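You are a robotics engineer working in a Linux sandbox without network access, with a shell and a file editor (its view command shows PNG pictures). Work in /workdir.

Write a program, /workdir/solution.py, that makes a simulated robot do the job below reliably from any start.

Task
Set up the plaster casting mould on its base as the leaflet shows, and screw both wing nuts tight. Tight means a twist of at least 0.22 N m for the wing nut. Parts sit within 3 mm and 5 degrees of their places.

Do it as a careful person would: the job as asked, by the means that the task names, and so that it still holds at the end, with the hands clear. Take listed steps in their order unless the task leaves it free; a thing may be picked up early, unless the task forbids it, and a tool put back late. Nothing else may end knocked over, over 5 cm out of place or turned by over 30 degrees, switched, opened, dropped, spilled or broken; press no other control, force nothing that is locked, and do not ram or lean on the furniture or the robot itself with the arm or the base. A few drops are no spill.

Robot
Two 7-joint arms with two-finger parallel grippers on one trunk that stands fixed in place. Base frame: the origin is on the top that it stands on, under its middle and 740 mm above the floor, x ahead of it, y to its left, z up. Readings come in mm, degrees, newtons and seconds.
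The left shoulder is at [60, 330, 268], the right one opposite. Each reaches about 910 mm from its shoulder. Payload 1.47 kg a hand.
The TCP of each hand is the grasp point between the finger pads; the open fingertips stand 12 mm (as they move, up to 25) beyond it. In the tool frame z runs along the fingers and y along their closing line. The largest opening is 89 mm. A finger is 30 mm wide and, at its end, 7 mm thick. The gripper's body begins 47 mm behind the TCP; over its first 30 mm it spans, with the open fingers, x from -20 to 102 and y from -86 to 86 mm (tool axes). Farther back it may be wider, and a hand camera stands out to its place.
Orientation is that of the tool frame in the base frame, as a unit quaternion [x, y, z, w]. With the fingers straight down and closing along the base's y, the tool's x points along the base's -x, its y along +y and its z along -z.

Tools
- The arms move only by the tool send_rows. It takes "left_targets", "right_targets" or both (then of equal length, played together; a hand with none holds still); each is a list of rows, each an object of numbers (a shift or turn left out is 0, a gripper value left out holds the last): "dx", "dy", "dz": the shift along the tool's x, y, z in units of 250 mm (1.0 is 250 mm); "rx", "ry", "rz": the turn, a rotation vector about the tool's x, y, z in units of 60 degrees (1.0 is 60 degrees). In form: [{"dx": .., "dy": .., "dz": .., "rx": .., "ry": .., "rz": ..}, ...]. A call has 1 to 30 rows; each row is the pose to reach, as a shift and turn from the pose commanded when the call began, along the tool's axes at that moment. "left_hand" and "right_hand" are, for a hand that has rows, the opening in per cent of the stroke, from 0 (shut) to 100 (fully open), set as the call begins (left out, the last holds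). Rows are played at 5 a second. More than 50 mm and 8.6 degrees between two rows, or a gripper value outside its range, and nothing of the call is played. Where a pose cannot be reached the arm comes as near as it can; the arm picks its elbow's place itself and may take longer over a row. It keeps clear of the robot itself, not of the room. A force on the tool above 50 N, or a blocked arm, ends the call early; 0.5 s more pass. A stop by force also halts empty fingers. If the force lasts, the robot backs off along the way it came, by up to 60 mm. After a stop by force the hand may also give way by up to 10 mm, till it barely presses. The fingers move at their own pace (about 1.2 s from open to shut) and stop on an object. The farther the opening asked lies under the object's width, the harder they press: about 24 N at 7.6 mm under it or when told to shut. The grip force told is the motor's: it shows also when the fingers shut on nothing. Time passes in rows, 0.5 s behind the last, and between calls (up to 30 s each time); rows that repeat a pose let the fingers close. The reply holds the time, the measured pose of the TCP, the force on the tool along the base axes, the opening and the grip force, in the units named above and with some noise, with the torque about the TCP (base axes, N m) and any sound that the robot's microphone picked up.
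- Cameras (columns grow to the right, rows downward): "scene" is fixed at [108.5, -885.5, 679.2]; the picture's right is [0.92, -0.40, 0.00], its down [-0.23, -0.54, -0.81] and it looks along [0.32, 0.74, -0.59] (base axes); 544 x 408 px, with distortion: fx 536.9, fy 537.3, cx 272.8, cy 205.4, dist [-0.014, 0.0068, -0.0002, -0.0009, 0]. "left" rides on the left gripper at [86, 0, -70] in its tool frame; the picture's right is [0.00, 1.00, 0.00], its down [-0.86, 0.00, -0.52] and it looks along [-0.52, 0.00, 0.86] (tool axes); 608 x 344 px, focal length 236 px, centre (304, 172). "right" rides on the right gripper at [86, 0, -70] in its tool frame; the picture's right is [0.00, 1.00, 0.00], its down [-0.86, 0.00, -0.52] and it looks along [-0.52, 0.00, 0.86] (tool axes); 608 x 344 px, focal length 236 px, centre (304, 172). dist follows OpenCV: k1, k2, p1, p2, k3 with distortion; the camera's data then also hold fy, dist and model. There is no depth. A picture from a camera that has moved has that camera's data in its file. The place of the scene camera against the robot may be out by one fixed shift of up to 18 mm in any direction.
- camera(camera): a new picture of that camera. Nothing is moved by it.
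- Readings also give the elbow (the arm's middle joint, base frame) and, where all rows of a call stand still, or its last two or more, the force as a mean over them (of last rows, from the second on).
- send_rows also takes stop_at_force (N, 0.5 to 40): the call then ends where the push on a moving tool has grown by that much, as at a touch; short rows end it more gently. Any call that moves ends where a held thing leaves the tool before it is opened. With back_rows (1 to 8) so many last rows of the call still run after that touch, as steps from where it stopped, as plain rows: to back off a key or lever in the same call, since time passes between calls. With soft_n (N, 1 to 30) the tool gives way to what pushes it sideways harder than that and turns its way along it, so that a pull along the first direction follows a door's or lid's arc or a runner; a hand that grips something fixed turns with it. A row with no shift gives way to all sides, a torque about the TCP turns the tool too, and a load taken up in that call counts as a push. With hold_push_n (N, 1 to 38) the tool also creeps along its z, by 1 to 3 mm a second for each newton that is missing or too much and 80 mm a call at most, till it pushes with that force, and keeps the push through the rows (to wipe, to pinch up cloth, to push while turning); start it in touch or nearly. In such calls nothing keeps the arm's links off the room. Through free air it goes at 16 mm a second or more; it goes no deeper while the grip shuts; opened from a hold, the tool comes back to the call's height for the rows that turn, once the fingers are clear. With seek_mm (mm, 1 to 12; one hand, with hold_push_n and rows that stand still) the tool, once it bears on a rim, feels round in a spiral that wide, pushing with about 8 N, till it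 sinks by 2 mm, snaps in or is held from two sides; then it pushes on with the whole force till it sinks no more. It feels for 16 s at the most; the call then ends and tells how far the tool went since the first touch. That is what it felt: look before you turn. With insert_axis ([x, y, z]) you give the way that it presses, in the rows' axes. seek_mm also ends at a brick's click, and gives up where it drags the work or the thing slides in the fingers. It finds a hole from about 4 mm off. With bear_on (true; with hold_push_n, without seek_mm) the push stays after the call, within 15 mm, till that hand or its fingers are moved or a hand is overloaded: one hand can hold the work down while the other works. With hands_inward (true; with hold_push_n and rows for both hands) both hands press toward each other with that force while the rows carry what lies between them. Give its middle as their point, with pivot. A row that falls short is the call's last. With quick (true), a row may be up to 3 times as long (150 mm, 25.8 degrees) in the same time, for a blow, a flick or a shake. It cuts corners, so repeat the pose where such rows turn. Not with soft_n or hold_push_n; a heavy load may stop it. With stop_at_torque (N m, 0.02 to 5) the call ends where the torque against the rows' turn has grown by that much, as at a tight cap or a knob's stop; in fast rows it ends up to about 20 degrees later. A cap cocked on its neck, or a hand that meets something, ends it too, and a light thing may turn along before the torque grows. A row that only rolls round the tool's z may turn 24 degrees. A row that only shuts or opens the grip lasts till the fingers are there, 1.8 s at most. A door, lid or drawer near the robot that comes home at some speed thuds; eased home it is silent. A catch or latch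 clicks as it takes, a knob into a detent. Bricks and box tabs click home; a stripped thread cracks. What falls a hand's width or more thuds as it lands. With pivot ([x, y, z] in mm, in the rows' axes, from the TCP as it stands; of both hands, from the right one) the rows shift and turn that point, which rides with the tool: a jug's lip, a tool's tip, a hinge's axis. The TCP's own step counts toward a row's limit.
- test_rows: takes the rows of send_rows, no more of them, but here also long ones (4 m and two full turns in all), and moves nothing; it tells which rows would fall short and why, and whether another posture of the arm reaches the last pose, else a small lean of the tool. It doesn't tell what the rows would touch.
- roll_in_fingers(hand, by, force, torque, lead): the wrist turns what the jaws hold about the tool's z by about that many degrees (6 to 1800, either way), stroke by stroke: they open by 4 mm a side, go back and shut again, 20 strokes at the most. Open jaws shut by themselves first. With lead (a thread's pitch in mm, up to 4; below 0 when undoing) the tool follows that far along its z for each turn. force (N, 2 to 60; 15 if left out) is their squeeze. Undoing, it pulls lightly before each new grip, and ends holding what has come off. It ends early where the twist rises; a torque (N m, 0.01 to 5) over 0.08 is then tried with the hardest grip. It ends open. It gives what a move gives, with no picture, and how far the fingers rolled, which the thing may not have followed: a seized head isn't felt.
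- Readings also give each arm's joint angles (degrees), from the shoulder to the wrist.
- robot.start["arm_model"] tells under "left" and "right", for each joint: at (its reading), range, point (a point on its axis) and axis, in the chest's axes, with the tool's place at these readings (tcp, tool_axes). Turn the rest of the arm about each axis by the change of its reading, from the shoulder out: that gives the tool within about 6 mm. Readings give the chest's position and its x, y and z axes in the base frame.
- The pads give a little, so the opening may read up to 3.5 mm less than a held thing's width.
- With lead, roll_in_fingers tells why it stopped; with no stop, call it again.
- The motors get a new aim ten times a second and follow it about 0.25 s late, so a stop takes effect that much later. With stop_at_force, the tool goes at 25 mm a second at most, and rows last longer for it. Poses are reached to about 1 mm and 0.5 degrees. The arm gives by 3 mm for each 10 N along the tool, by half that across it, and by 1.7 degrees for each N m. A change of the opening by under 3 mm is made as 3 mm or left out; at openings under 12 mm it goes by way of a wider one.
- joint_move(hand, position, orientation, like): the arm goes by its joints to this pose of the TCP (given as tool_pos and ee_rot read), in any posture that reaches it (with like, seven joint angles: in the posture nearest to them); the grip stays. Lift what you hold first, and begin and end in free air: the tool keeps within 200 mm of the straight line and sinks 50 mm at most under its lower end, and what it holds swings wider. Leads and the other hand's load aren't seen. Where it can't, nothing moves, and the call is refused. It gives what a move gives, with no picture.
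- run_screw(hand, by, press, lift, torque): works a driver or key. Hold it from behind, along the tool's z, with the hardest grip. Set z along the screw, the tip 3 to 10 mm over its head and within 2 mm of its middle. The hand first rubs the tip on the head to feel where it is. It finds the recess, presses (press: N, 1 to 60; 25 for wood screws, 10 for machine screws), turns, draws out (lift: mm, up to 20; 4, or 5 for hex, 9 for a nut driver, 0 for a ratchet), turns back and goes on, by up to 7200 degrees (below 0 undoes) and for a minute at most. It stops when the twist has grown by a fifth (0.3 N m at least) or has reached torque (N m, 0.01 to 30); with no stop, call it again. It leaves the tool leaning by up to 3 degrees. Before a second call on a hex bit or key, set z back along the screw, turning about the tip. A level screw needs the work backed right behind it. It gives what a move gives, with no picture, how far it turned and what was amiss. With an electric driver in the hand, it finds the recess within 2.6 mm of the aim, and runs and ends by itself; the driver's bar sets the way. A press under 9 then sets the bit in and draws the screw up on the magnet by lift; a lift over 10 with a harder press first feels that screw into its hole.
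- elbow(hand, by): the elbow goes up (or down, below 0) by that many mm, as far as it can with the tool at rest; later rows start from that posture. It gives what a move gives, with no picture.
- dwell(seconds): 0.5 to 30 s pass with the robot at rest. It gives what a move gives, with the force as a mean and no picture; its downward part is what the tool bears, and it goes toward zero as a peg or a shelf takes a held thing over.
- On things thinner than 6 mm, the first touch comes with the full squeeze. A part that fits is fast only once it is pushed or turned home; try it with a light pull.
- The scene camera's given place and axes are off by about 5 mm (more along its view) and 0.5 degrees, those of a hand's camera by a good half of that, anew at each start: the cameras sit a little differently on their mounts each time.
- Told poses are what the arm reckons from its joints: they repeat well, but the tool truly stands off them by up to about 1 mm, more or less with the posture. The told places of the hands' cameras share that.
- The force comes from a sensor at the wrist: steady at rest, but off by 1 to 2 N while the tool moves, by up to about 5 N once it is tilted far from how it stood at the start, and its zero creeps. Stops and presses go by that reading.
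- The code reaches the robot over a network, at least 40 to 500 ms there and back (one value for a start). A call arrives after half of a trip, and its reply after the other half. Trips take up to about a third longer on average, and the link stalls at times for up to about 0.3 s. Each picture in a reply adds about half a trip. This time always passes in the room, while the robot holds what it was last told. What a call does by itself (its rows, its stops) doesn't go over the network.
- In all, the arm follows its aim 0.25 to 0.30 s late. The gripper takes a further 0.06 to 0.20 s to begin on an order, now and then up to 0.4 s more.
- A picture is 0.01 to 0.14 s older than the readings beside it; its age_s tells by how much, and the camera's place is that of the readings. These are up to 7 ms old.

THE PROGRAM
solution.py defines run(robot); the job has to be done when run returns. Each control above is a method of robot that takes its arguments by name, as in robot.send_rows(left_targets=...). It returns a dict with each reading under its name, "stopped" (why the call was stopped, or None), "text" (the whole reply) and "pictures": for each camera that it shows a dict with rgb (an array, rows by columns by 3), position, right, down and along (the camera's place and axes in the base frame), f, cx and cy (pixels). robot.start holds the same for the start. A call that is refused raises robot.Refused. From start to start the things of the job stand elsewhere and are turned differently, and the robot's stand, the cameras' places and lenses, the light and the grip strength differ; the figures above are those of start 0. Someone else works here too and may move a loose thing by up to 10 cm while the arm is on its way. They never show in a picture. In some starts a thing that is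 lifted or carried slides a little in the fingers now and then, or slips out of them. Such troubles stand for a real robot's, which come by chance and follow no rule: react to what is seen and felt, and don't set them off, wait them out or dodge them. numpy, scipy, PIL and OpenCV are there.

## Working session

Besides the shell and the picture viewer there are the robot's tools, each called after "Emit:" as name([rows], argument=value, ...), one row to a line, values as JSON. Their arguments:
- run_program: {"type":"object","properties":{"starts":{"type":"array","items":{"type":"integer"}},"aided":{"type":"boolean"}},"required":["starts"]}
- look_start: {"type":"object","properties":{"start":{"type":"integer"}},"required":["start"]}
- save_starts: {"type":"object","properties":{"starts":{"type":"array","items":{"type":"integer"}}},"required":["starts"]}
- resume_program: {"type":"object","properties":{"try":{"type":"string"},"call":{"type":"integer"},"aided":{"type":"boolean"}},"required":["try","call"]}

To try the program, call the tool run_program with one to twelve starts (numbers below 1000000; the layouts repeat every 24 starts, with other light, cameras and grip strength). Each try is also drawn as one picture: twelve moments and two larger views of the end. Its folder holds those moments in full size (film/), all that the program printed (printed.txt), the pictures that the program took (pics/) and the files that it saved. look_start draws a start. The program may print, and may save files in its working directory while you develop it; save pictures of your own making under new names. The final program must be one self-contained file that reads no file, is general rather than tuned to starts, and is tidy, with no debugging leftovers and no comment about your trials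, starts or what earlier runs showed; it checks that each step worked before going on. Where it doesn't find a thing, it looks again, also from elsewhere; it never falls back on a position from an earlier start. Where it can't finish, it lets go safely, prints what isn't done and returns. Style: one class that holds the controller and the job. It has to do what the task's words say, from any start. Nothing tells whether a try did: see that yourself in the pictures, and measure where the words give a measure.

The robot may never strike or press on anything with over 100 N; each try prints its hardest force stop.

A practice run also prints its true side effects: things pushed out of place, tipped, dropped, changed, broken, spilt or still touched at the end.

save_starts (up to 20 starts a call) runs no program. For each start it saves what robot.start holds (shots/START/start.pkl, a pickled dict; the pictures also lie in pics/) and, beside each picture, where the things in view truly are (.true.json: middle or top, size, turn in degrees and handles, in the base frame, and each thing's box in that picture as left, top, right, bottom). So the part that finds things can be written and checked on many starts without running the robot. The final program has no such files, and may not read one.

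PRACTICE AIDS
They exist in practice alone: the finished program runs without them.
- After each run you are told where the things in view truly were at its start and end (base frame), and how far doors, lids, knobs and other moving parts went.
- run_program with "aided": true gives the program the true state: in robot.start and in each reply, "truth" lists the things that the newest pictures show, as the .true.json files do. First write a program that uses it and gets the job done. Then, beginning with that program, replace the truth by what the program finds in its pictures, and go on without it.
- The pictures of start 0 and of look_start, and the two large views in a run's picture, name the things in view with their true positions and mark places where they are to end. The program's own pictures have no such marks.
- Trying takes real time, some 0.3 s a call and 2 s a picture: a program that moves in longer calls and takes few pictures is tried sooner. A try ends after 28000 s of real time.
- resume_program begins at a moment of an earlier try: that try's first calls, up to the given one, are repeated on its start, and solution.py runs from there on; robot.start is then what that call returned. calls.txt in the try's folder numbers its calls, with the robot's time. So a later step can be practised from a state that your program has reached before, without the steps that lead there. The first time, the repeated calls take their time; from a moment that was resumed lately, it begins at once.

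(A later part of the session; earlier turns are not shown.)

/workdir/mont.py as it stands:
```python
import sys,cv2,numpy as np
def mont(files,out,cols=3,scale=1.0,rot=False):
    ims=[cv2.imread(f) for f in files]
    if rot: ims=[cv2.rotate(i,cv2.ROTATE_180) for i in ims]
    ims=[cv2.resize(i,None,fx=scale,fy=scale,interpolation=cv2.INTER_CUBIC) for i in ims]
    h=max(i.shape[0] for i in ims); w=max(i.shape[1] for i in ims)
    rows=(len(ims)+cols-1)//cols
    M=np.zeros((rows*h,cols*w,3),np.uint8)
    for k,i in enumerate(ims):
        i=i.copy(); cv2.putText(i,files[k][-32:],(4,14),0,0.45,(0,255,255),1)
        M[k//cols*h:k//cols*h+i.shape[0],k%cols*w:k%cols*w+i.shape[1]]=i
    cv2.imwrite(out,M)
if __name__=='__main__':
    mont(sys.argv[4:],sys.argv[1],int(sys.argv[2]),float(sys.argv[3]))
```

Emit:
run_program(starts=[184,187,181,190,178,175], aided=true)

```text
start 184: the program ran to its end; ended at 597 s after 215 calls; force stops 0; side effects: none; picture: runs/053_start184/film.png
truly, at the start (base frame, mm): mould base middle [226.0, -115.0, 44.0], turned 179.0 degrees; pink bead mould middle [415.0, 201.0, 10.0], turned -155.0 degrees; blue dentil mould middle [256.0, 152.0, 10.0], turned 7.0 degrees; long board middle [417.0, -115.0, 31.0], turned -90.0 degrees; long board middle [457.0, -115.0, 31.0], turned -90.0 degrees; long board middle [497.0, -115.0, 31.0], turned -90.0 degrees; end board middle [280.0, -304.0, 28.0], turned 0.0 degrees; clamp block middle [457.0, -256.0, 27.0], turned 143.0 degrees; end board middle [280.0, -346.0, 28.0], turned 0.0 degrees; clamp block middle [447.0, -410.0, 27.0], turned 17.0 degrees; wing nut middle [447.0, 22.0, 8.0], turned -158.0 degrees; mould leaflet middle [624.0, -115.0, 133.0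], turned -90.0 degrees; dimmer knob middle [320.0, 290.0, 7.0], turned -90.0 degrees
truly, at the end (base frame, mm): mould base middle [226.0, -114.0, 44.0], turned 179.0 degrees; pink bead mould middle [227.0, -144.0, 28.0], turned 0.0 degrees; blue dentil mould middle [227.0, -85.0, 28.0], turned 0.0 degrees; long board middle [417.0, -115.0, 31.0], turned -90.0 degrees; long board middle [457.0, -115.0, 31.0], turned -90.0 degrees; long board middle [497.0, -115.0, 31.0], turned -90.0 degrees; end board middle [280.0, -304.0, 28.0], turned 0.0 degrees; clamp block middle [457.0, -256.0, 27.0], turned 143.0 degrees; end board middle [280.0, -346.0, 28.0], turned 0.0 degrees; clamp block middle [447.0, -410.0, 27.0], turned 17.0 degrees; wing nut middle [447.0, 22.0, 8.0], turned -158.0 degrees; wing nut middle [88.0, 165.0, 8.0], turned 120.0 degrees; dimmer knob middle [320.0, 344.0, 7.0], turned -90.0 degrees; dimmer knob middle [320.0, 290.0, 7.0], turned -90.0 degrees; grid frame middle [363.0, 544.0, 4.0], turned -90.0 degrees; cover plate middle [447.0, 537.0, 10.0], turned -90.0 degrees
END t 596.5 real 613 cpu 136 setbacks 0 drops 0 The mould is set up and both wing nuts are tight.

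start 187: the program ran to its end; ended at 533 s after 216 calls; force stops 0; side effects: none; picture: runs/053_start187/film.png
truly, at the start (base frame, mm): mould base middle [247.0, -122.0, 44.0], turned -75.0 degrees; pink bead mould middle [293.0, 113.0, 10.0], turned -17.0 degrees; long board middle [417.0, -115.0, 31.0], turned -90.0 degrees; long board middle [457.0, -115.0, 31.0], turned -90.0 degrees; long board middle [497.0, -115.0, 31.0], turned -90.0 degrees; end board middle [280.0, -304.0, 28.0], turned 0.0 degrees; clamp block middle [295.0, -393.0, 27.0], turned -12.0 degrees; end board middle [280.0, -346.0, 28.0], turned 0.0 degrees; clamp block middle [411.0, -367.0, 27.0], turned -151.0 degrees; wing nut middle [418.0, 257.0, 8.0], turned 169.0 degrees; wing nut middle [484.0, 121.0, 8.0], turned 16.0 degrees; mould leaflet middle [624.0, -115.0, 133.0], turned -90.0 degrees
truly, at the end (base frame, mm): mould base middle [247.0, -122.0, 44.0], turned -75.0 degrees; pink bead mould middle [219.0, -130.0, 28.0], turned 105.0 degrees; blue dentil mould middle [276.0, -115.0, 28.0], turned 105.0 degrees; long board middle [417.0, -115.0, 31.0], turned -90.0 degrees; long board middle [457.0, -115.0, 31.0], turned -90.0 degrees; long board middle [497.0, -115.0, 31.0], turned -90.0 degrees; end board middle [280.0, -304.0, 28.0], turned 0.0 degrees; clamp block middle [295.0, -393.0, 27.0], turned -12.0 degrees; end board middle [280.0, -346.0, 28.0], turned 0.0 degrees; clamp block middle [411.0, -367.0, 27.0], turned -151.0 degrees; wing nut middle [484.0, 121.0, 8.0], turned 16.0 degrees; switch leaflet middle [624.0, 540.0, 133.0], turned -90.0 degrees
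END t 532.9 real 540 cpu 126 setbacks 0 drops 0 The mould is set up and both wing nuts are tight.

start 181: the program ran to its end; ended at 1020 s after 361 calls; force stops 0; side effects: none; picture: runs/053_start181/film.png
truly, at the start (base frame, mm): mould base middle [257.0, -169.0, 44.0], turned 109.0 degrees; pink bead mould middle [265.0, 27.0, 10.0], turned 0.0 degrees; blue dentil mould middle [141.0, 140.0, 10.0], turned 108.0 degrees; long board middle [417.0, -165.0, 31.0], turned -90.0 degrees; long board middle [457.0, -165.0, 31.0], turned -90.0 degrees; long board middle [497.0, -165.0, 31.0], turned -90.0 degrees; end board middle [280.0, -354.0, 28.0], turned 0.0 degrees; clamp block middle [438.0, -306.0, 27.0], turned 170.0 degrees; end board middle [280.0, -396.0, 28.0], turned 0.0 degrees; clamp block middle [406.0, -436.0, 27.0], turned -166.0 degrees; wing nut middle [426.0, 82.0, 8.0], turned 21.0 degrees; wing nut middle [455.0, 196.0, 8.0], turned 13.0 degrees; mould leaflet middle [622.0, -164.0, 133.0], turned -89.0 degrees; dimmer knob middle [320.0, 240.0, 7.0], turned -90.0 degrees
truly, at the end (base frame, mm): mould base middle [257.0, -169.0, 44.0], turned 109.0 degrees; pink bead mould middle [229.0, -178.0, 28.0], turned -71.0 degrees; blue dentil mould middle [285.0, -160.0, 28.0], turned 109.0 degrees; long board middle [417.0, -165.0, 31.0], turned -90.0 degrees; long board middle [457.0, -165.0, 31.0], turned -90.0 degrees; long board middle [497.0, -165.0, 31.0], turned -90.0 degrees; end board middle [280.0, -354.0, 28.0], turned 0.0 degrees; clamp block middle [438.0, -306.0, 27.0], turned 170.0 degrees; end board middle [280.0, -396.0, 28.0], turned 0.0 degrees; clamp block middle [406.0, -436.0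, 27.0], turned -166.0 degrees; wing nut middle [426.0, 82.0, 8.0], turned 21.0 degrees; switch leaflet middle [624.0, 490.0, 133.0], turned -90.0 degrees
END t 1019.4 real 995 cpu 329 setbacks 3 drops 0 The mould is set up and both wing nuts are tight.

start 190: the program ran to its end; ended at 727 s after 311 calls; force stops 0; side effects: none; picture: runs/053_start190/film.png
truly, at the start (base frame, mm): mould base middle [207.0, -118.0, 44.0], turned 82.0 degrees; pink bead mould middle [406.0, 243.0, 10.0], turned 63.0 degrees; long board middle [417.0, -165.0, 31.0], turned -90.0 degrees; long board middle [457.0, -165.0, 31.0], turned -90.0 degrees; long board middle [497.0, -165.0, 31.0], turned -90.0 degrees; end board middle [280.0, -354.0, 28.0], turned 0.0 degrees; clamp block middle [437.0, -322.0, 27.0], turned -95.0 degrees; end board middle [280.0, -396.0, 28.0], turned 0.0 degrees; clamp block middle [393.0, -443.0, 27.0], turned -145.0 degrees; wing nut middle [399.0, 122.0, 8.0], turned 68.0 degrees; wing nut middle [378.0, 4.0, 8.0], turned -150.0 degrees; mould leaflet middle [615.0, -155.0, 133.0], turned -90.0 degrees; dimmer knob middle [320.0, 240.0, 7.0], turned -90.0 degrees
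truly, at the end (base frame, mm): mould base middle [207.0, -119.0, 44.0], turned 82.0 degrees; pink bead mould middle [178.0, -115.0, 28.0], turned 82.0 degrees; blue dentil mould middle [236.0, -123.0, 28.0], turned -98.0 degrees; long board middle [417.0, -165.0, 31.0], turned -90.0 degrees; long board middle [457.0, -165.0, 31.0], turned -90.0 degrees; long board middle [497.0, -165.0, 31.0], turned -90.0 degrees; end board middle [280.0, -354.0, 28.0], turned 0.0 degrees; clamp block middle [437.0, -322.0, 27.0], turned -95.0 degrees; end board middle [280.0, -396.0, 28.0], turned 0.0 degrees; clamp block middle [393.0, -443.0, 27.0], turned -145.0 degrees; wing nut middle [399.0, 122.0, 8.0], turned 68.0 degrees; wing nut middle [378.0, 4.0, 8.0], turned -150.0 degrees; dimmer knob middle [320.0, 294.0, 7.0], turned -90.0 degrees; grid frame middle [363.0, 494.0, 4.0], turned -90.0 degrees; cover plate middle [447.0, 487.0, 10.0], turned -90.0 degrees; dimmer knob middle [320.0, 240.0, 7.0], turned -90.0 degrees
END t 727.1 real 764 cpu 178 setbacks 2 drops 0 The mould is set up and both wing nuts are tight.

start 178: the program ran to its end; ended at 634 s after 269 calls; force stops 0; side effects: none; picture: runs/053_start178/film.png
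truly, at the start (base frame, mm): mould base middle [272.0, -316.0, 44.0], turned -87.0 degrees; pink bead mould middle [360.0, -91.0, 10.0], turned 174.0 degrees; blue dentil mould middle [208.0, -39.0, 10.0], turned -171.0 degrees; long board middle [417.0, -315.0, 31.0], turned -90.0 degrees; long board middle [457.0, -315.0, 31.0], turned -90.0 degrees; long board middle [497.0, -315.0, 31.0], turned -90.0 degrees; end board middle [280.0, -504.0, 28.0], turned 0.0 degrees; clamp block middle [472.0, -588.0, 27.0], turned 24.0 degrees; end board middle [280.0, -546.0, 28.0], turned 0.0 degrees; clamp block middle [417.0, -518.0, 27.0], turned 165.0 degrees; wing nut middle [374.0, 44.0, 8.0], turned 119.0 degrees; wing nut middle [276.0, 38.0, 8.0], turned -122.0 degrees; dimmer knob middle [320.0, 90.0, 7.0], turned -90.0 degrees; dimmer knob middle [260.0, 90.0, 7.0], turned -90.0 degrees; dimmer knob middle [320.0, 144.0, 7.0], turned -90.0 degrees; dimmer knob middle [260.0, 144.0, 7.0], turned -90.0 degrees
truly, at the end (base frame, mm): mould base middle [271.0, -315.0, 44.0], turned -87.0 degrees; pink bead mould middle [242.0, -316.0, 28.0], turned -87.0 degrees; blue dentil mould middle [301.0, -313.0, 28.0], turned -87.0 degrees; long board middle [417.0, -315.0, 31.0], turned -90.0 degrees; long board middle [457.0, -315.0, 31.0], turned -90.0 degrees; long board middle [497.0, -315.0, 31.0], turned -90.0 degrees; end board middle [280.0, -504.0, 28.0], turned 0.0 degrees; clamp block middle [472.0, -588.0, 27.0], turned 24.0 degrees; end board middle [280.0, -546.0, 28.0], turned 0.0 degrees; clamp block middle [417.0, -518.0, 27.0], turned 165.0 degrees; wing nut middle [374.0, 44.0, 8.0], turned 119.0 degrees; wing nut middle [276.0, 38.0, 8.0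], turned -122.0 degrees; grid frame middle [363.0, 344.0, 4.0], turned -90.0 degrees; cover plate middle [447.0, 337.0, 10.0], turned -90.0 degrees; red switch middle [426.0, 552.0, 19.0], turned -90.0 degrees; orange indicator middle [426.0, 608.0, 19.0], turned -90.0 degrees
END t 633.5 real 677 cpu 174 setbacks 2 drops 0 The mould is set up and both wing nuts are tight.

start 175: the program ran to its end; ended at 2508 s after 844 calls; force stops 0; side effects: none; picture: runs/053_start175/film.png
truly, at the start (base frame, mm): mould base middle [237.0, -166.0, 44.0], turned -87.0 degrees; pink bead mould middle [228.0, 21.0, 10.0], turned -3.0 degrees; blue dentil mould middle [179.0, 141.0, 10.0], turned -80.0 degrees; long board middle [417.0, -165.0, 31.0], turned -90.0 degrees; long board middle [457.0, -165.0, 31.0], turned -90.0 degrees; long board middle [497.0, -165.0, 31.0], turned -90.0 degrees; end board middle [280.0, -354.0, 28.0], turned 0.0 degrees; clamp block middle [423.0, -338.0, 27.0], turned 114.0 degrees; end board middle [280.0, -396.0, 28.0], turned 0.0 degrees; clamp block middle [478.0, -443.0, 27.0], turned 57.0 degrees; wing nut middle [370.0, -45.0, 8.0], turned -124.0 degrees; wing nut middle [383.0, 119.0, 8.0], turned 153.0 degrees; mould leaflet middle [618.0, -155.0, 133.0], turned -91.0 degrees
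truly, at the end (base frame, mm): mould base middle [237.0, -166.0, 44.0], turned -87.0 degrees; pink bead mould middle [208.0, -167.0, 28.0], turned -87.0 degrees; blue dentil mould middle [267.0, -165.0, 28.0], turned -87.0 degrees; long board middle [417.0, -165.0, 31.0], turned -90.0 degrees; long board middle [457.0, -165.0, 31.0], turned -90.0 degrees; long board middle [497.0, -165.0, 31.0], turned -90.0 degrees; end board middle [280.0, -354.0, 28.0], turned 0.0 degrees; clamp block middle [423.0, -338.0, 27.0], turned 114.0 degrees; end board middle [280.0, -396.0, 28.0], turned 0.0 degrees; clamp block middle [478.0, -443.0, 27.0], turned 57.0 degrees; wing nut middle [370.0, -45.0, 8.0], turned -124.0 degrees; wing nut middle [383.0, 119.0, 8.0], turned 153.0 degrees; dimmer knob middle [320.0, 294.0, 7.0], turned -90.0 degrees; dimmer knob middle [260.0, 294.0, 7.0], turned -90.0 degrees; cover plate middle [447.0, 487.0, 10.0], turned -90.0 degrees; dimmer knob middle [320.0, 240.0, 7.0], turned -90.0 degrees
END t 2507.8 real 2364 cpu 1189 setbacks 20 drops 0 Not set or not tight: pink mould
```

```bash
cd /workdir; for s in 181 190 178 175; do echo == $s; grep -n -i "leant\|HANDOVER\|short of\|Setback\|INJECTED\|CONFIRM\|LOSE\|FIND" runs/053_start$s/log.txt | grep -v "^[0-9]*:#[0-9]* find" | cut -c1-170 | head -70; done
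```

```text
== 181
13:INJECTED FLIP pink mould
17:#43 HANDOVER 114 cost 14.5
22:INJECTED FLIP blue mould
26:#74 HANDOVER 73 cost 14.7
38:#114 HANDOVER 100 cost 14.5
52:#156 CONFIRM blue mould [ 0.4 -0.8  1.2 -0.  -0.3  0.1] q0.73 t 395.7
54:#161 FIND pink mould [369.3 188.6   0.  135.2] tilt0 0.66 [0.65 0.42]
58:#166 FIND pink mould [359.3 196.3  19.  136.2] tilt180 0.64 [0.64 0.34]
63:#173 FIND pink mould [366.3 190.8  19.  135.6] tilt180 0.72 [0.72 0.57]
65:#175 FIND pink mould [359.2 196.1  19.  136.3] tilt180 0.65 [0.65 0.39]
71:#186 FIND pink mould [362.8 196.7  19.  133.6] tilt180 0.67 [0.67 0.67]
74:#190 FIND pink mould [365.3 191.9   0.  135.4] tilt0 0.67 [0.65 0.6 ]
78:#195 FIND pink mould [369.1 186.7  19.  136.5] tilt180 0.51 [0.51 0.46]
84:#204 FIND pink mould [360.4 194.7  19.  136.4] tilt180 0.64 [0.64 0.64]
87:#208 FIND pink mould [366.1 192.5   0.  134.3] tilt0 0.67 [0.66 0.46]
91:#213 FIND pink mould [371.9 188.7  19.  133.4] tilt180 0.53 [0.53 0.38]
96:#221 FIND pink mould [371.  187.7  19.  134.3] tilt180 0.72 [0.72 0.5 ]
98:#223 FIND pink mould [372.3 188.   19.  133.4] tilt180 0.51 [0.51 0.38]
104:#232 FIND pink mould [361.6 199.2  19.1 133.7] tilt180 0.64 [0.64 0.39]
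106:Setback: no grip brings the pink mould to its place
108:#236 FIND pink mould [366.  193.    0.1 134.4] tilt0 0.65 [0.63 0.46]
111:#239 FIND pink mould [371.1 188.1  19.1 134.3] tilt180 0.72 [0.72 0.5 ]
113:#241 FIND pink mould [369.6 185.5  19.1 136.7] tilt180 0.49 [0.49 0.44]
114:#241 LOSE pink mould [371.1 188.1  19.1 134.3]
115:Setback: the pink mould is not where it was
116:#256 FIND pink mould [369.3 188.6   6.9 135. ] tilt6 0.93 [0.93 0.93]
120:#266 HANDOVER 104 cost 16.4
126:#290 FIND pink mould [369.7 189.7   0.  -45.7] tilt0 0.66 [0.65 0.48]
128:#292 FIND pink mould [371.5 189.3   0.  -46.3] tilt0 0.51 [0.51 0.47]
136:#307 CONFIRM pink mould [-3.9  3.2  5.8  0.   0.   0.2] q0.17 t 893.6
137:#307 LOSE pink mould [ 229.4 -177.8   18.1  -71.4]
138:Setback: the pink mould doesn't seem to sit in its place
139:#321 FIND base [ 256.7 -168.8    0.3  108.7] tilt0 0.83 [0.83 0.83]
140:#321 FIND pink mould [ 224.2 -175.9   23.7  110.3] tilt16 0.90 [0.9 0.9]
151:#342 CONFIRM pink mould [ 0.2  1.   0.4 -0.1 -0.1  0.1] q0.75 t 981.6
152:#356 FIND base [ 256.5 -168.7    0.4  108.5] tilt0 0.84 [0.84 0.84]
== 190
13:INJECTED FLIP pink mould
17:#43 HANDOVER 67 cost 16.7
26:INJECTED FLIP blue mould
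30:#78 HANDOVER 65 cost 14.7
40:#113 HANDOVER 58 cost 14.7
54:Setback: something is in the hand's way
55:#174 FIND base [ 207.4 -117.5    0.    82.2] tilt0 0.84 [0.84 0.84]
66:#195 CONFIRM blue mould [-0.8  0.5  0.3  0.   0.  -0.1] q0.74 t 466.3
72:#209 HANDOVER 58 cost 14.7
77:#224 LOSE pink mould [280.5 149.6 242.5   2.6]
78:Setback: the pink mould slipped out of the fingers
79:#237 FIND pink mould [ 302.1   23.4   13.8 -109.7] tilt12 0.90 [0.9 0.9]
84:#247 HANDOVER 64 cost 17.6
97:#287 CONFIRM pink mould [-0.5  0.4  0.6 -0.  -0.2  0. ] q0.71 t 695.0
98:#301 FIND base [ 206.9 -118.9    0.    82.4] tilt0 0.84 [0.84 0.84]
== 178
13:INJECTED FLIP pink mould
17:#43 HANDOVER 13 cost 15.3
26:INJECTED FLIP blue mould
30:#78 HANDOVER 57 cost 14.6
40:#113 HANDOVER 57 cost 14.6
53:#154 CONFIRM blue mould [ 1.1 -0.6  0.3  0.  -0.1 -0. ] q0.74 t 361.4
58:#164 FIND pink mould [140.9 190.5  19.  156.5] tilt180 0.29 [0.17 0.14]
59:#164 LOSE pink mould [156.5  78.8  19.    0.2]
60:Setback: the pink mould is not where it was
61:#179 FIND pink mould [127.2 168.6  -0.8  -2.1] tilt0 0.92 [0.92 0.92]
65:#189 HANDOVER 13 cost 15.3
70:Setback: something is in the hand's way
71:#226 FIND base [ 272.  -315.1    0.    92.9] tilt0 0.84 [0.84 0.84]
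82:#247 CONFIRM pink mould [-1.1 -1.1  0.8 -0.   0.2 -0.1] q0.68 t 600.3
83:#261 FIND base [ 271.6 -314.8    0.1   92.9] tilt0 0.83 [0.83 0.83]
== 175
13:INJECTED FLIP pink mould
14:Setback: matmul: Input operand 0 does not have enough dimensions (has 0, gufunc core with signature (n?,k),(k,m?)->(n?,m?) requires 1)
24:#55 CONFIRM blue mould [-1.  -0.3  0.1  0.  -0.  -0. ] q0.70 t 139.6
25:#71 FIND pink mould [228.7  21.3   0.  176.9] tilt0 0.64 [0.5  0.48]
26:#84 FIND base [ 238.1 -165.4    0.1   93.2] tilt0 0.83 [0.83 0.83]
27:#84 FIND pink mould [229.   21.4  -0.4 176.8] tilt0 0.91 [0.9 0.9]
37:#105 CONFIRM pink mould [-0.5  0.8  0.3 -0.  -0.2  0. ] q0.74 t 269.7
38:#119 FIND base [ 237.1 -165.9    0.1   93.6] tilt0 0.75 [0.75 0.75]
40:#119 LOSE pink mould [ 208.1 -167.7   18.    93.6]
41:Setback: a part is out of its place
42:#131 FIND base [ 237.3 -165.8   -0.    93.6] tilt0 0.75 [0.75 0.75]
43:#131 FIND pink mould [ 208.3 -167.6   18.   -86.4] tilt0 0.52 [0.52]
44:#146 FIND pink mould [ 208.3 -167.6   18.   -86.4] tilt0 0.54 [0.54 0.48]
45:#158 FIND base [ 237.2 -165.8   -0.    93.5] tilt0 0.75 [0.75 0.75]
46:#158 FIND pink mould [ 208.3 -167.5   17.9   93.5] tilt0 0.54 [0.54]
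47:Setback: the pink mould is not to be seen
48:#170 FIND base [ 237.3 -165.9   -0.1   93.5] tilt0 0.77 [0.77 0.77]
49:#170 FIND pink mould [ 208.3 -167.7   17.9   93.5] tilt0 0.55 [0.55]
50:#184 FIND pink mould [ 208.3 -167.7   17.9  -86.5] tilt0 0.62 [0.62 0.59]
51:#196 FIND base [ 237.2 -165.8   -0.1   93.5] tilt0 0.76 [0.76 0.76]
52:#196 FIND pink mould [ 208.2 -167.6   17.9  -86.5] tilt0 0.57 [0.57]
53:Setback: the pink mould is not to be seen
54:#208 FIND base [ 237.1 -165.7   -0.    93.6] tilt0 0.76 [0.76 0.76]
55:#208 FIND pink mould [ 208.2 -167.6   17.9  -86.4] tilt0 0.50 [0.5]
56:#222 FIND pink mould [ 208.2 -167.6   17.9  -86.4] tilt0 0.65 [0.65 0.41]
57:#234 FIND base [ 237.2 -166.     0.    93.6] tilt0 0.76 [0.76 0.76]
58:#234 FIND pink mould [ 208.2 -167.7   18.   -86.4] tilt0 0.50 [0.5]
59:Setback: the pink mould is not to be seen
60:#246 FIND base [ 237.2 -165.7    0.    93.6] tilt0 0.75 [0.75 0.75]
61:#246 FIND pink mould [ 208.2 -167.5   18.    93.6] tilt0 0.41 [0.41]
62:#260 FIND pink mould [ 208.1 -166.6   17.6  -86.8] tilt0 0.68 [0.68 0.68]
63:#272 FIND base [ 237.3 -165.6    0.    93.5] tilt0 0.75 [0.75 0.75]
64:#272 FIND pink mould [ 208.3 -167.4   18.   -86.4] tilt0 0.42 [0.42]
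65:Setback: the pink mould is not to be seen
66:#284 FIND base [ 237.2 -165.9    0.    93.6] tilt0 0.75 [0.75 0.75]
67:#284 FIND pink mould [ 208.2 -167.6   18.    93.6] tilt0 0.44 [0.44]
68:#298 FIND pink mould [ 208.2 -167.6   18.    93.6] tilt0 0.70 [0.7  0.69]
69:#310 FIND base [ 237.2 -165.8   -0.    93.5] tilt0 0.77 [0.77 0.77]
70:#310 FIND pink mould [ 208.2 -167.6   17.9   93.5] tilt0 0.46 [0.46]
71:Setback: the pink mould is not to be seen
74:#324 FIND base [ 237.2 -165.9   -0.    93.6] tilt0 0.75 [0.75 0.75]
75:#324 FIND pink mould [ 208.3 -167.8   17.9  -86.4] tilt0 0.39 [0.39]
76:#338 FIND pink mould [ 207.9 -166.9   17.8   93.3] tilt1 0.71 [0.71 0.71]
79:#352 FIND base [ 237.1 -165.5    0.    93.5] tilt0 0.76 [0.76 0.76]
80:#352 FIND pink mould [ 208.1 -167.3   18.    93.5] tilt0 0.43 [0.43]
81:Setback: the pink mould is not to be seen
82:#364 FIND base [ 237.2 -165.7    0.    93.6] tilt0 0.77 [0.77 0.77]
83:#364 FIND pink mould [ 208.2 -167.5   18.   -86.4] tilt0 0.49 [0.49]
84:#378 FIND pink mould [ 208.4 -166.9   17.9  -86.8] tilt1 0.72 [0.72 0.72]
85:#390 FIND base [ 237.3 -165.8    0.    93.6] tilt0 0.74 [0.74 0.74]
86:#390 FIND pink mould [ 208.3 -167.6   18.   -86.4] tilt0 0.42 [0.42 0.32]
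87:Setback: the pink mould is not to be seen
88:#402 FIND base [ 237.  -165.8    0.1   93.6] tilt0 0.77 [0.77 0.77]
89:#402 FIND pink mould [ 208.1 -167.6   18.    93.6] tilt0 0.43 [0.43]
90:#416 FIND pink mould [ 205.8 -167.6   16.4   93.4] tilt11 0.74 [0.69 0.69]
91:#428 FIND base [ 237.1 -165.8    0.1   93.6] tilt0 0.76 [0.76 0.76]
92:#428 FIND pink mould [ 208.1 -167.7   18.   -86.4] tilt0 0.42 [0.42]
93:Setback: the pink mould is not to be seen
94:#440 FIND base [ 237.  -165.9    0.1   93.6] tilt0 0.73 [0.73 0.73]
95:#440 FIND pink mould [ 208.  -167.7   18.    93.6] tilt0 0.39 [0.39 0.2 ]
96:#454 FIND pink mould [ 208.  -167.7   18.   -86.4] tilt0 0.57 [0.57 0.42]
97:#466 FIND base [ 237.1 -166.     0.1   93.6] tilt0 0.73 [0.73 0.73]
98:#466 FIND pink mould [ 208.1 -167.8   18.   -86.4] tilt0 0.42 [0.42]
99:Setback: the pink mould is not to be seen
102:#480 FIND base [ 237.  -165.9    0.1   93.6] tilt0 0.73 [0.73 0.73]
103:#480 FIND pink mould [ 208.  -167.8   18.   -86.4] tilt0 0.43 [0.43]
104:#494 FIND pink mould [ 208.  -167.8   18.   -86.4] tilt0 0.46 [0.46 0.41]
107:#508 FIND base [ 237.2 -165.8    0.1   93.6] tilt0 0.74 [0.74 0.74]
108:#508 FIND pink mould [ 208.2 -167.7   18.    93.6] tilt0 0.43 [0.43]
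109:Setback: the pink mould is not to be seen
```

```bash
cd /workdir; sed -n 1,42p runs/053_start175/log.txt | cut -c1-220; ls runs/053_start175/pics | head -60
```

```text
#14 find base [ 238.2 -165.3    0.    93.4] tilt0 0.81 [0.55 0.55]
#32 find pink mould [228.7  21.4   0.  176.9] tilt0 0.71 [0.53 0.41]
#32 find blue mould [179.6 141.9   0.   99.7] tilt0 0.88 [0.59 0.57]
#32 find long board [ 457.4 -164.3    6.    90.2] tilt0 0.75 [0.75 0.74]
#32 find long board [ 497.3 -164.2    6.    90.4] tilt0 0.75 [0.74 0.48]
#32 find long board [ 417.4 -164.3    6.    90. ] tilt0 0.74 [0.48 0.45]
#32 find end board [ 280.9 -354.1    6.     0.3] tilt0 0.70 [0.65]
#32 find end board [ 281.1 -396.     6.     0.3] tilt0 0.73 []
#32 find clamp [ 470.7 -456.1    0.    56.7] tilt0 0.79 [0.74 0.61]
#32 find clamp [ 430.3 -352.4    0.   114.5] tilt0 0.74 [0.48 0.43]
#32 find wing nut [ 378.3  -50.3    8.  -125.7] tilt90 0.80 [0.75 0.67]
#32 find wing nut [377.7 110.3   8.  151.4] tilt90 0.75 [0.59 0.59]
INJECTED FLIP pink mould
Setback: matmul: Input operand 0 does not have enough dimensions (has 0, gufunc core with signature (n?,k),(k,m?)->(n?,m?) requires 1)
TAKE blue mould right grip [-0.  0. 25.  0. -0.  0.] gap 69 cost 6.2 #33
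#38    follow [177.9 141.2   0.  100. ] -0.00 blue mould [0.82 0.82 0.47]
#40    follow [177.8 140.8   0.  100. ] 0.02 blue mould [0.84 0.84 0.52]
#47 held [ 0.1 -0.1 -0.5  0.  -0.3 -0.2]
#47    follow [ 237.4 -165.9    0.    93.4] -0.00 base [0.77 0.74 0.73]
#49 held [ 0.1  0.  -0.1  0.   0.   0. ]
#49    follow [ 236.9 -165.9    0.1   93.4] 0.00 base [0.76 0.76 0.75]
#51 peck short 4.4 [-0.9, -0.6, -0.4]
#55    follow [ 237.2 -166.1    0.1   93.5] -0.00 base [0.69 0.69 0.69]
#55 CONFIRM blue mould [-1.  -0.3  0.1  0.  -0.  -0. ] q0.70 t 139.6
#71 FIND pink mould [228.7  21.3   0.  176.9] tilt0 0.64 [0.5  0.48]
#84 FIND base [ 238.1 -165.4    0.1   93.2] tilt0 0.83 [0.83 0.83]
#84 FIND pink mould [229.   21.4  -0.4 176.8] tilt0 0.91 [0.9 0.9]
TAKE pink mould left grip [25.  0. 31.  0. -0.  0.] gap 69 cost 16.4 #84
#88    follow [229.6  21.6  -0.4 176.8] 0.00 pink mould [0.94 0.94 0.56]
#90    follow [229.6  21.4  -0.3 176.9] 0.00 pink mould [0.92 0.92 0.63]
#97 held [-1.8  0.1 -0.3 -0.  -0.   0.1]
#97    follow [ 238.5 -165.2    0.1   93.3] 0.00 base [0.76 0.76 0.4 ]
#99 held [ 0.4 -0.1 -0.5 -0.  -0.5  0.1]
#99    follow [ 238.6 -165.1    0.1   93.3] -0.00 base [0.78 0.77 0.77]
#101 peck short 4.2 [-0.1, -0.2, -1.2]
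#105    follow [ 238.8 -165.     0.1   93.2] 0.00 base [0.81 0.81 0.81]
#105 CONFIRM pink mould [-0.5  0.8  0.3 -0.  -0.2  0. ] q0.74 t 269.7
#119 FIND base [ 237.1 -165.9    0.1   93.6] tilt0 0.75 [0.75 0.75]
#119 INSPECT [0.48 0.83]
#119 LOSE pink mould [ 208.1 -167.7   18.    93.6]
Setback: a part is out of its place
#131 FIND base [ 237.3 -165.8   -0.    93.6] tilt0 0.75 [0.75 0.75]
000_left.json
000_left.png
000_right.json
000_right.png
000_scene.json
000_scene.png
004_left.json
004_left.png
006_left.json
006_left.png
009_left.json
009_left.png
013_right.json
013_right.png
015_right.json
015_right.png
017_right.json
017_right.png
020_right.json
020_right.png
023_right.json
023_right.png
027_right.json
027_right.png
032_left.json
032_left.png
036_left.json
036_left.png
040_left.json
040_left.png
048_right.json
048_right.png
051_right.json
051_right.png
059_right.json
059_right.png
062_right.json
062_right.png
069_right.json
069_right.png
074_left.json
074_left.png
076_left.json
076_left.png
079_left.json
079_left.png
084_right.json
084_right.png
086_right.json
086_right.png
088_right.json
088_right.png
092_left.json
092_left.png
094_left.json
094_left.png
096_left.json
096_left.png
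099_left.json
099_left.png
```

```bash
cd /workdir; ls runs/053_start175/pics/*.png | sed -n 28,60p | xargs -n1 basename | tr '\n' ' '; grep -n camera runs/053_start175/calls.txt | sed -n 26,45p | cut -c1-80; sed -n '/^def judge/,/^def /p' src/vis.py; sed -n '/^def chroma/,/^def plan_map/p' src/vis.py; sed -n 188,206p src/vis.py
```

```text
094_left.png 096_left.png 099_left.png 101_left.png 103_left.png 108_left.png 110_left.png 118_left.png 121_left.png 127_left.png 132_right.png 134_right.png 136_right.png 138_right.png 140_right.png 142_right.png 145_right.png 147_right.png 149_right.png 151_right.png 153_right.png 155_right.png 160_left.png 162_left.png 164_left.png 168_right.png 170_right.png 172_right.png 175_right.png 177_right.png 179_right.png 181_right.png 183_right.png 78:78 196.4 s camera
80:80 198.5 s camera
82:82 201.2 s camera
84:84 207.2 s camera
88:88 236.1 s camera
90:90 243.3 s camera
97:97 254.3 s camera
99:99 261.9 s camera
105:105 269.8 s camera
109:109 279.5 s camera
111:111 282.1 s camera
113:113 284.9 s camera
115:115 287.1 s camera
117:117 289.0 s camera
119:119 291.3 s camera
121:121 306.4 s camera
123:123 308.4 s camera
125:125 310.7 s camera
127:127 312.7 s camera
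129:129 314.6 s camera
def judge(views, kind, poses, blockers=(), pixels=1.5):
    """How well the views bear out that the part is there, from 0 to 1, for poses that lie near the first."""
    scores, weights = [np.zeros(len(poses))], [2.0]
    for view in views:
        edges = edges_in_view(view, kind.shape, poses[0], blockers)
        if len(edges[0]) >= 10:
            band = pixels * length(carry(poses[0], edges[0]) - view.pose[:3, 3]).mean() / view.focal[0]
            scores.append(match(view, kind.colour, edges, np.asarray(poses), band))
            weights.append(min(len(edges[0]), 60) / band)
    return np.average(scores, 0, weights)


def locate(views, kind, pose, frame, ranges, spread, blockers=(), starts=3):
def chroma(rgb):
    logs = np.log(cv2.GaussianBlur(rgb, (0, 0), 0.7) + 4.0)
    return logs[..., 0] - logs[..., 1], logs[..., 2] - logs[..., 1]


def bench_colour(pictures):
    """The commonest greenish colour, which all other colours are judged against."""
    rgb = np.vstack([picture["rgb"] for picture in pictures]).astype(np.float32)
    red, blue = chroma(rgb)
    chosen = (red < 0.1) & (blue < -0.08) & (red + blue < -0.16) & (rgb[..., 1] > 60)
    for spread in (0.1, 0.06, 0.04):
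        chosen = (np.hypot(red - np.median(red[chosen]), blue - np.median(blue[chosen])) < spread) & (rgb[..., 1] > 60)
    return np.median(red[chosen]), np.median(blue[chosen])


def told_pose(picture):
    pose = shift(*picture["position"])
    pose[:3, :3] = Rotation.from_matrix(np.transpose([picture[axis] for axis in ("right", "down", "along")])).as_matrix()
    return pose


def make_view(picture, bench, camera, misfit, gap):
    """camera is the camera's told pose on the tool, misfit its true pose against the told one."""
    told = told_pose(picture)
    tool = told @ inverse(camera)
    rgb = picture["rgb"].astype(np.float32)
    matrix = np.array([[picture["f"], 0, picture["cx"]], [0, picture.get("fy", picture["f"]), picture["cy"]], [0, 0, 1]])
    if "dist" in picture:
        rgb = cv2.undistort(rgb, matrix, np.asarray(picture["dist"], float))
    red, blue = np.subtract(chroma(rgb), np.float32(bench)[:, None, None])
    fingers = finger_solids(gap, 1.0)
    light = cv2.GaussianBlur(rgb ** GAMMA, (0, 0), 0.6)
    view = Record(light=light, rgb=light ** (1 / GAMMA), told=told, pose=told @ misfit, tool=tool, maps={},
                  focal=matrix[[0, 1], [0, 1]], centre=matrix[:2, 2] - 0.5, clear=np.ones_like(red),
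                  tones=(red, blue, blue + red / 2, rgb.max(2) / 118), blockers=[(make_shape(fingers, 50.0), tool)])
    for corners in fingers:
        cv2.fillConvexPoly(view.clear, cv2.convexHull(project(view, carry(tool, corners)).astype(np.int32)), 0.0)
    return view


def colour_map(view, colour):
    """How well each pixel fits the colour, from 0 to 1."""
    if colour not in view.maps:
        inside = [[np.minimum(tone - low, high - tone) / soft
                   for tone, (low, high), soft in zip(view.tones, ranges, (0.08, 0.08, 0.06, 0.1))]
                  for ranges in COLOURS[colour]]
        view.maps[colour] = np.clip(np.min(inside, axis=1).max(0) + 0.5, 0, 1).astype(np.float32)
    return view.maps[colour]


def project(view, points):
    local = (points - view.pose[:3, 3]) @ view.pose[:3, :3]
    return local[..., :2] / np.maximum(local[..., 2:], 1.0) * view.focal + view.centre


def in_picture(view, pixels, border=2):
    return ((pixels > border) & (pixels < np.array(view.rgb.shape[1::-1]) - 1 - border)).all(-1)


def unblocked(view, points, blockers=()):
    free = in_picture(view, project(view, points))
    for shape, pose in [*view.blockers, *blockers]:
        eye, targets = carry(inverse(pose), view.pose[:3, 3]), carry(inverse(pose), points)
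        near = free & (length(np.cross(unit(targets - eye), shape.middle - eye)) < shape.radius)
        if near.any():
            free[near] = cast(shape, eye, targets[near])[0] > 0.998
    return free


def sample(image, pixels):
    pixels = pixels.astype(np.float32)
    return cv2.remap(image, pixels[..., 0], pixels[..., 1], cv2.INTER_LINEAR, borderMode=cv2.BORDER_REPLICATE)


def edges_in_view(view, shape, pose, blockers=()):
    """The shape's edges that nothing hides from the view; those that run in a rare direction weigh more."""
    eye = carry(inverse(pose), view.pose[:3, 3])
    margin = np.clip(2.0 * length(shape.middle - eye) / view.focal[0], 0.5, 1.6)
    points, across, *more = visible_edges(shape, eye, pose[2, :3], margin)
    sides = carry(pose, np.vstack([points - margin * across, points + margin * across]))
    free = unblocked(view, sides, blockers).reshape(2, -1).all(0)
    points, across, outline, top, weight = (values[free] for values in (points, across, *more))
    weight = weight / (((across @ across.T) ** 2) @ weight + 3) ** 0.6
    return points, across, outline, top, weight * len(weight) / (weight.sum() + 1e-9)


def colour_fit(inner, outer, outline, top):
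    """How well the colours on both sides suit an edge; steep faces mirror their surroundings, so they tell nothing."""
    return np.where(top, (0.2 + 0.8 * inner) * (1 - 0.4 * outer * outline), 0.8)


def match(view, colour, edges, poses, band):
    """For each pose, how well the picture shows these edges to within band, from 0 to 1."""
    points, across, outline, top, weight = edges
    sides = [project(view, (points + offset * across) @ poses[:, :3, :3].transpose(0, 2, 1) + poses[:, None, :3, 3])
             for offset in (-band, band)]
    inner, outer = (sample(view.rgb, side) for side in sides)
    contrast = np.clip(length(inner - outer) / (0.12 * length(inner + outer) + 4), 0, 1)
    inner, outer = (sample(colour_map(view, colour), side) for side in sides)
    good = colour_fit(inner, outer, outline, top) * np.maximum(contrast, inner - outer)
    return np.where(in_picture(view, sides[0], 0), good, 0.3) @ weight / len(weight)


def edge_offsets(view, colour, pixels, normals, outline, top, reach):
    """How many pixels along its normal each edge truly lies, and how sure that is. With no outline they are dark seams."""
    steps = np.arange(-reach - 2.0, reach + 2.01, 0.5)
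    line = pixels[:, None] + steps[:, None] * normals[:, None]
    tangent = normals[:, None, ::-1] * (0.8, -0.8)
    light, likely = (sum(sample(image, line + k * tangent) for k in (-1, 0, 1)) / 3
                     for image in (view.light, colour_map(view, colour)))
    inner, outer, both = likely[:, :-8], likely[:, 8:], np.array([light ** (1 / GAMMA), light])
    if outline is None:
        slope, fits = length(both[:, :, :-6] + both[:, :, 6:]) - 2 * length(both[:, :, 3:-3]), inner * outer
    else:
        slope, fits = length(both[:, :, 4:-2] - both[:, :, 2:-4]), colour_fit(inner, outer, outline[:, None], top[:, None])
    before, peak, after = slope[..., :-2], slope[..., 1:-1], slope[..., 2:]
    merit = (peak[1] >= before[1]) & (peak[1] > after[1]) & (peak[0] > 2.0)
    merit = merit * fits * peak[0] / (abs(peak[0]) + 10) * np.exp(-0.7 * (steps[4:-4] / reach) ** 2)
    best = np.arange(len(pixels)), merit.argmax(1)
    curve = np.minimum((before - 2 * peak + after)[1][best], -1e-6)
    return steps[4:-4][best[1]] + np.clip(0.25 * (before - after)[1][best] / curve, -0.5, 0.5), merit[best]


def edge_equations(view, colour, edges, pose, reach):
    """Pixel errors of the edges, their weights, and how a nudge of the part or of the camera changes them."""
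    points, across, outline, top, weight = edges
    if len(points) < 5:
        return np.zeros(0), np.zeros(0), np.zeros(0), np.zeros((0, 6)), np.zeros((0, 6))
    local = carry(inverse(view.pose) @ pose, points)
    plane = across @ (view.pose[:3, :3].T @ pose[:3, :3]).T
    normals = unit(plane[:, :2])
    errors, sure = edge_offsets(view, colour, project(view, carry(pose, points)), normals, outline, top, reach)
    by_point = np.c_[normals, -(normals * local[:, :2]).sum(1) / local[:, 2]] * view.focal[0] / local[:, 2:]
    in_part = by_point @ view.pose[:3, :3].T @ pose[:3, :3]
    by_part = np.c_[in_part, np.radians(np.cross(points, in_part))]
    by_camera = -np.c_[by_point, np.radians(np.cross(local, by_point))]
    sure = sure / (1 + (errors / (0.35 * reach)) ** 2) ** 2
    return errors, weight * sure, weight * np.sqrt(sure), by_part, by_camera


def all_equations(views, kind, pose, blockers, reach):
    equations = []
    for view in views:
        equations.append(edge_equations(view, kind.colour, edges_in_view(view, kind.shape, pose, blockers), pose, reach))
        if kind.shape is BASE:
            seams = SEAMS[unblocked(view, carry(pose, SEAMS), blockers)]
            across = unit(np.cross(Y, seams - carry(inverse(pose), view.pose[:3, 3])))
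            equations.append(edge_equations(view, kind.colour, (seams, across, None, None, 1.0), pose, reach))
    return map(np.concatenate, zip(*equations))


def refine(views, kind, pose, frame, spread, blockers=(), reaches=(3, 3, 2, 1.5, 1.5)):
    """Fits the pose to the pictures' edges; spread tells how far it may well shift along and turn about the frame's axes.

    Also tells how sharply the pictures then show the edges in their places, from 0 to 1."""
    relative = inverse(pose) @ frame
    axes, total = relative[:3, :3], np.zeros(6)
    freedom = np.block([[axes, np.radians(np.cross(relative[:3, 3], axes.T).T)], [0 * axes, axes]]) * spread
    for reach in reaches:
        errors, weights, sharp, by_part, _ = all_equations(views, kind, pose, blockers, reach)
        slopes = by_part @ freedom
        step = np.linalg.solve(slopes.T @ (slopes * weights[:, None]) + np.eye(6), slopes.T @ (errors * weights) - total)
        total += step
        pose = pose @ nudge(freedom @ step)
    return pose, sharp.sum() / (len(sharp) + 10)


def finger_edges(view):
    """The outline of the open fingers' ends, whose place on the tool is known."""
    edges = visible_edges(FINGER_ENDS, carry(inverse(view.tool), view.pose[:3, 3]), np.zeros(3), 0.8)
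    chosen = edges[2] & (edges[0][:, 2] > fingertip(FULL_GAP) - np.where(edges[0][:, 0] > 0, 10, 27))
    return [values[chosen] for values in edges]


def finger_equations(view, reach):
    *fit, by_part, by_camera = edge_equations(view, "bench", finger_edges(view), view.tool, reach)
    return *fit, 0 * by_part, by_camera


def rough_misfit(views):
    """The shift of a camera against its told pose that best explains where its views show the open fingers."""
    shifts = nudge(grid(span(9, 1), span(9, 1), span(18, 2), [0], [0], [0]))
    scores = [match(view, "bench", finger_edges(view), view.pose @ inverse(view.told @ shifts) @ view.tool, 0.8)
              for view in views]
    return shifts[np.sum(scores, 0).argmax()]


def calibrate(views, misfit, reaches, base=None):
    """Fits how one camera truly sits against its told pose to its views of the open fingers and, if given, of the base."""
    likely = np.array([10, 10, 1, 0.01, 0.01, 10, 3, 3, 6, 0.3, 0.3, 0.3])
    total = np.r_[np.zeros(6), step_of(misfit)] / likely
    for reach in reaches:
        for view in views:
            view.pose = view.told @ nudge((total * likely)[6:])
        equations = [finger_equations(view, reach) for view in views]
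        if base:
            pose = base.pose @ nudge((total * likely)[:6])
            equations.append(all_equations(views, base.kind, pose, [(STUDS, pose)], reach))
        errors, weights, _, by_part, by_camera = map(np.concatenate, zip(*equations))
        slopes = np.c_[by_part, by_camera] * likely
        total += np.linalg.solve(slopes.T @ (slopes * weights[:, None]) + np.eye(12), slopes.T @ (errors * weights) - total)
    return nudge((total * likely)[6:])


def grid(*ranges):
    return np.stack(np.meshgrid(*ranges, indexing="ij"), -1).reshape(-1, len(ranges))


def plan_map(views, colour, height, corner, size):

# Colour ranges against the bench's green: log(red / green), log(blue / green), blue plus half of red, brightness.
ANY = (-9.0, 9.0)
VARNISH = ((0.16, 0.68), ANY, (0.14, 0.36), (0.35, 1.5))
COLOURS = {
    "bench": [((-0.12, 0.09), (-0.20, 0.11), ANY, (0.15, 1.9))],
    "wood": [((0.12, 0.38), (-0.50, 0.09), ANY, (0.30, 3.0))],
    "pink": [((0.27, 0.75), (0.07, 0.45), (0.32, 9.0), (0.45, 3.0))],
    "blue": [((-0.90, -0.10), (0.22, 0.90), ANY, (0.25, 3.0))],
    "varnish": [VARNISH],
    "brown": [VARNISH, ((0.33, 0.95), (-0.60, 0.10), ANY, (0.10, 0.90))],
    "yellow": [((0.12, 0.60), (-4.0, -0.50), ANY, (0.40, 3.0)), ((0.12, 0.40), (-0.60, -0.25), ANY, (1.2, 3.0))],
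    "steel": [((-0.05, 0.22), (0.09, 0.42), ANY, (0.25, 3.0))],
    "white": [((0.02, 0.22), (0.03, 0.35), ANY, (1.00, 3.0))],
}


# ---------------------------------------------------------------- the hand, in the tool's axes
```

```bash
cd /workdir; python mont.py /tmp/m.png 3 1 runs/053_start175/pics/{132,134,136,138,140,142}_right.png
```

```text
(no output)
```

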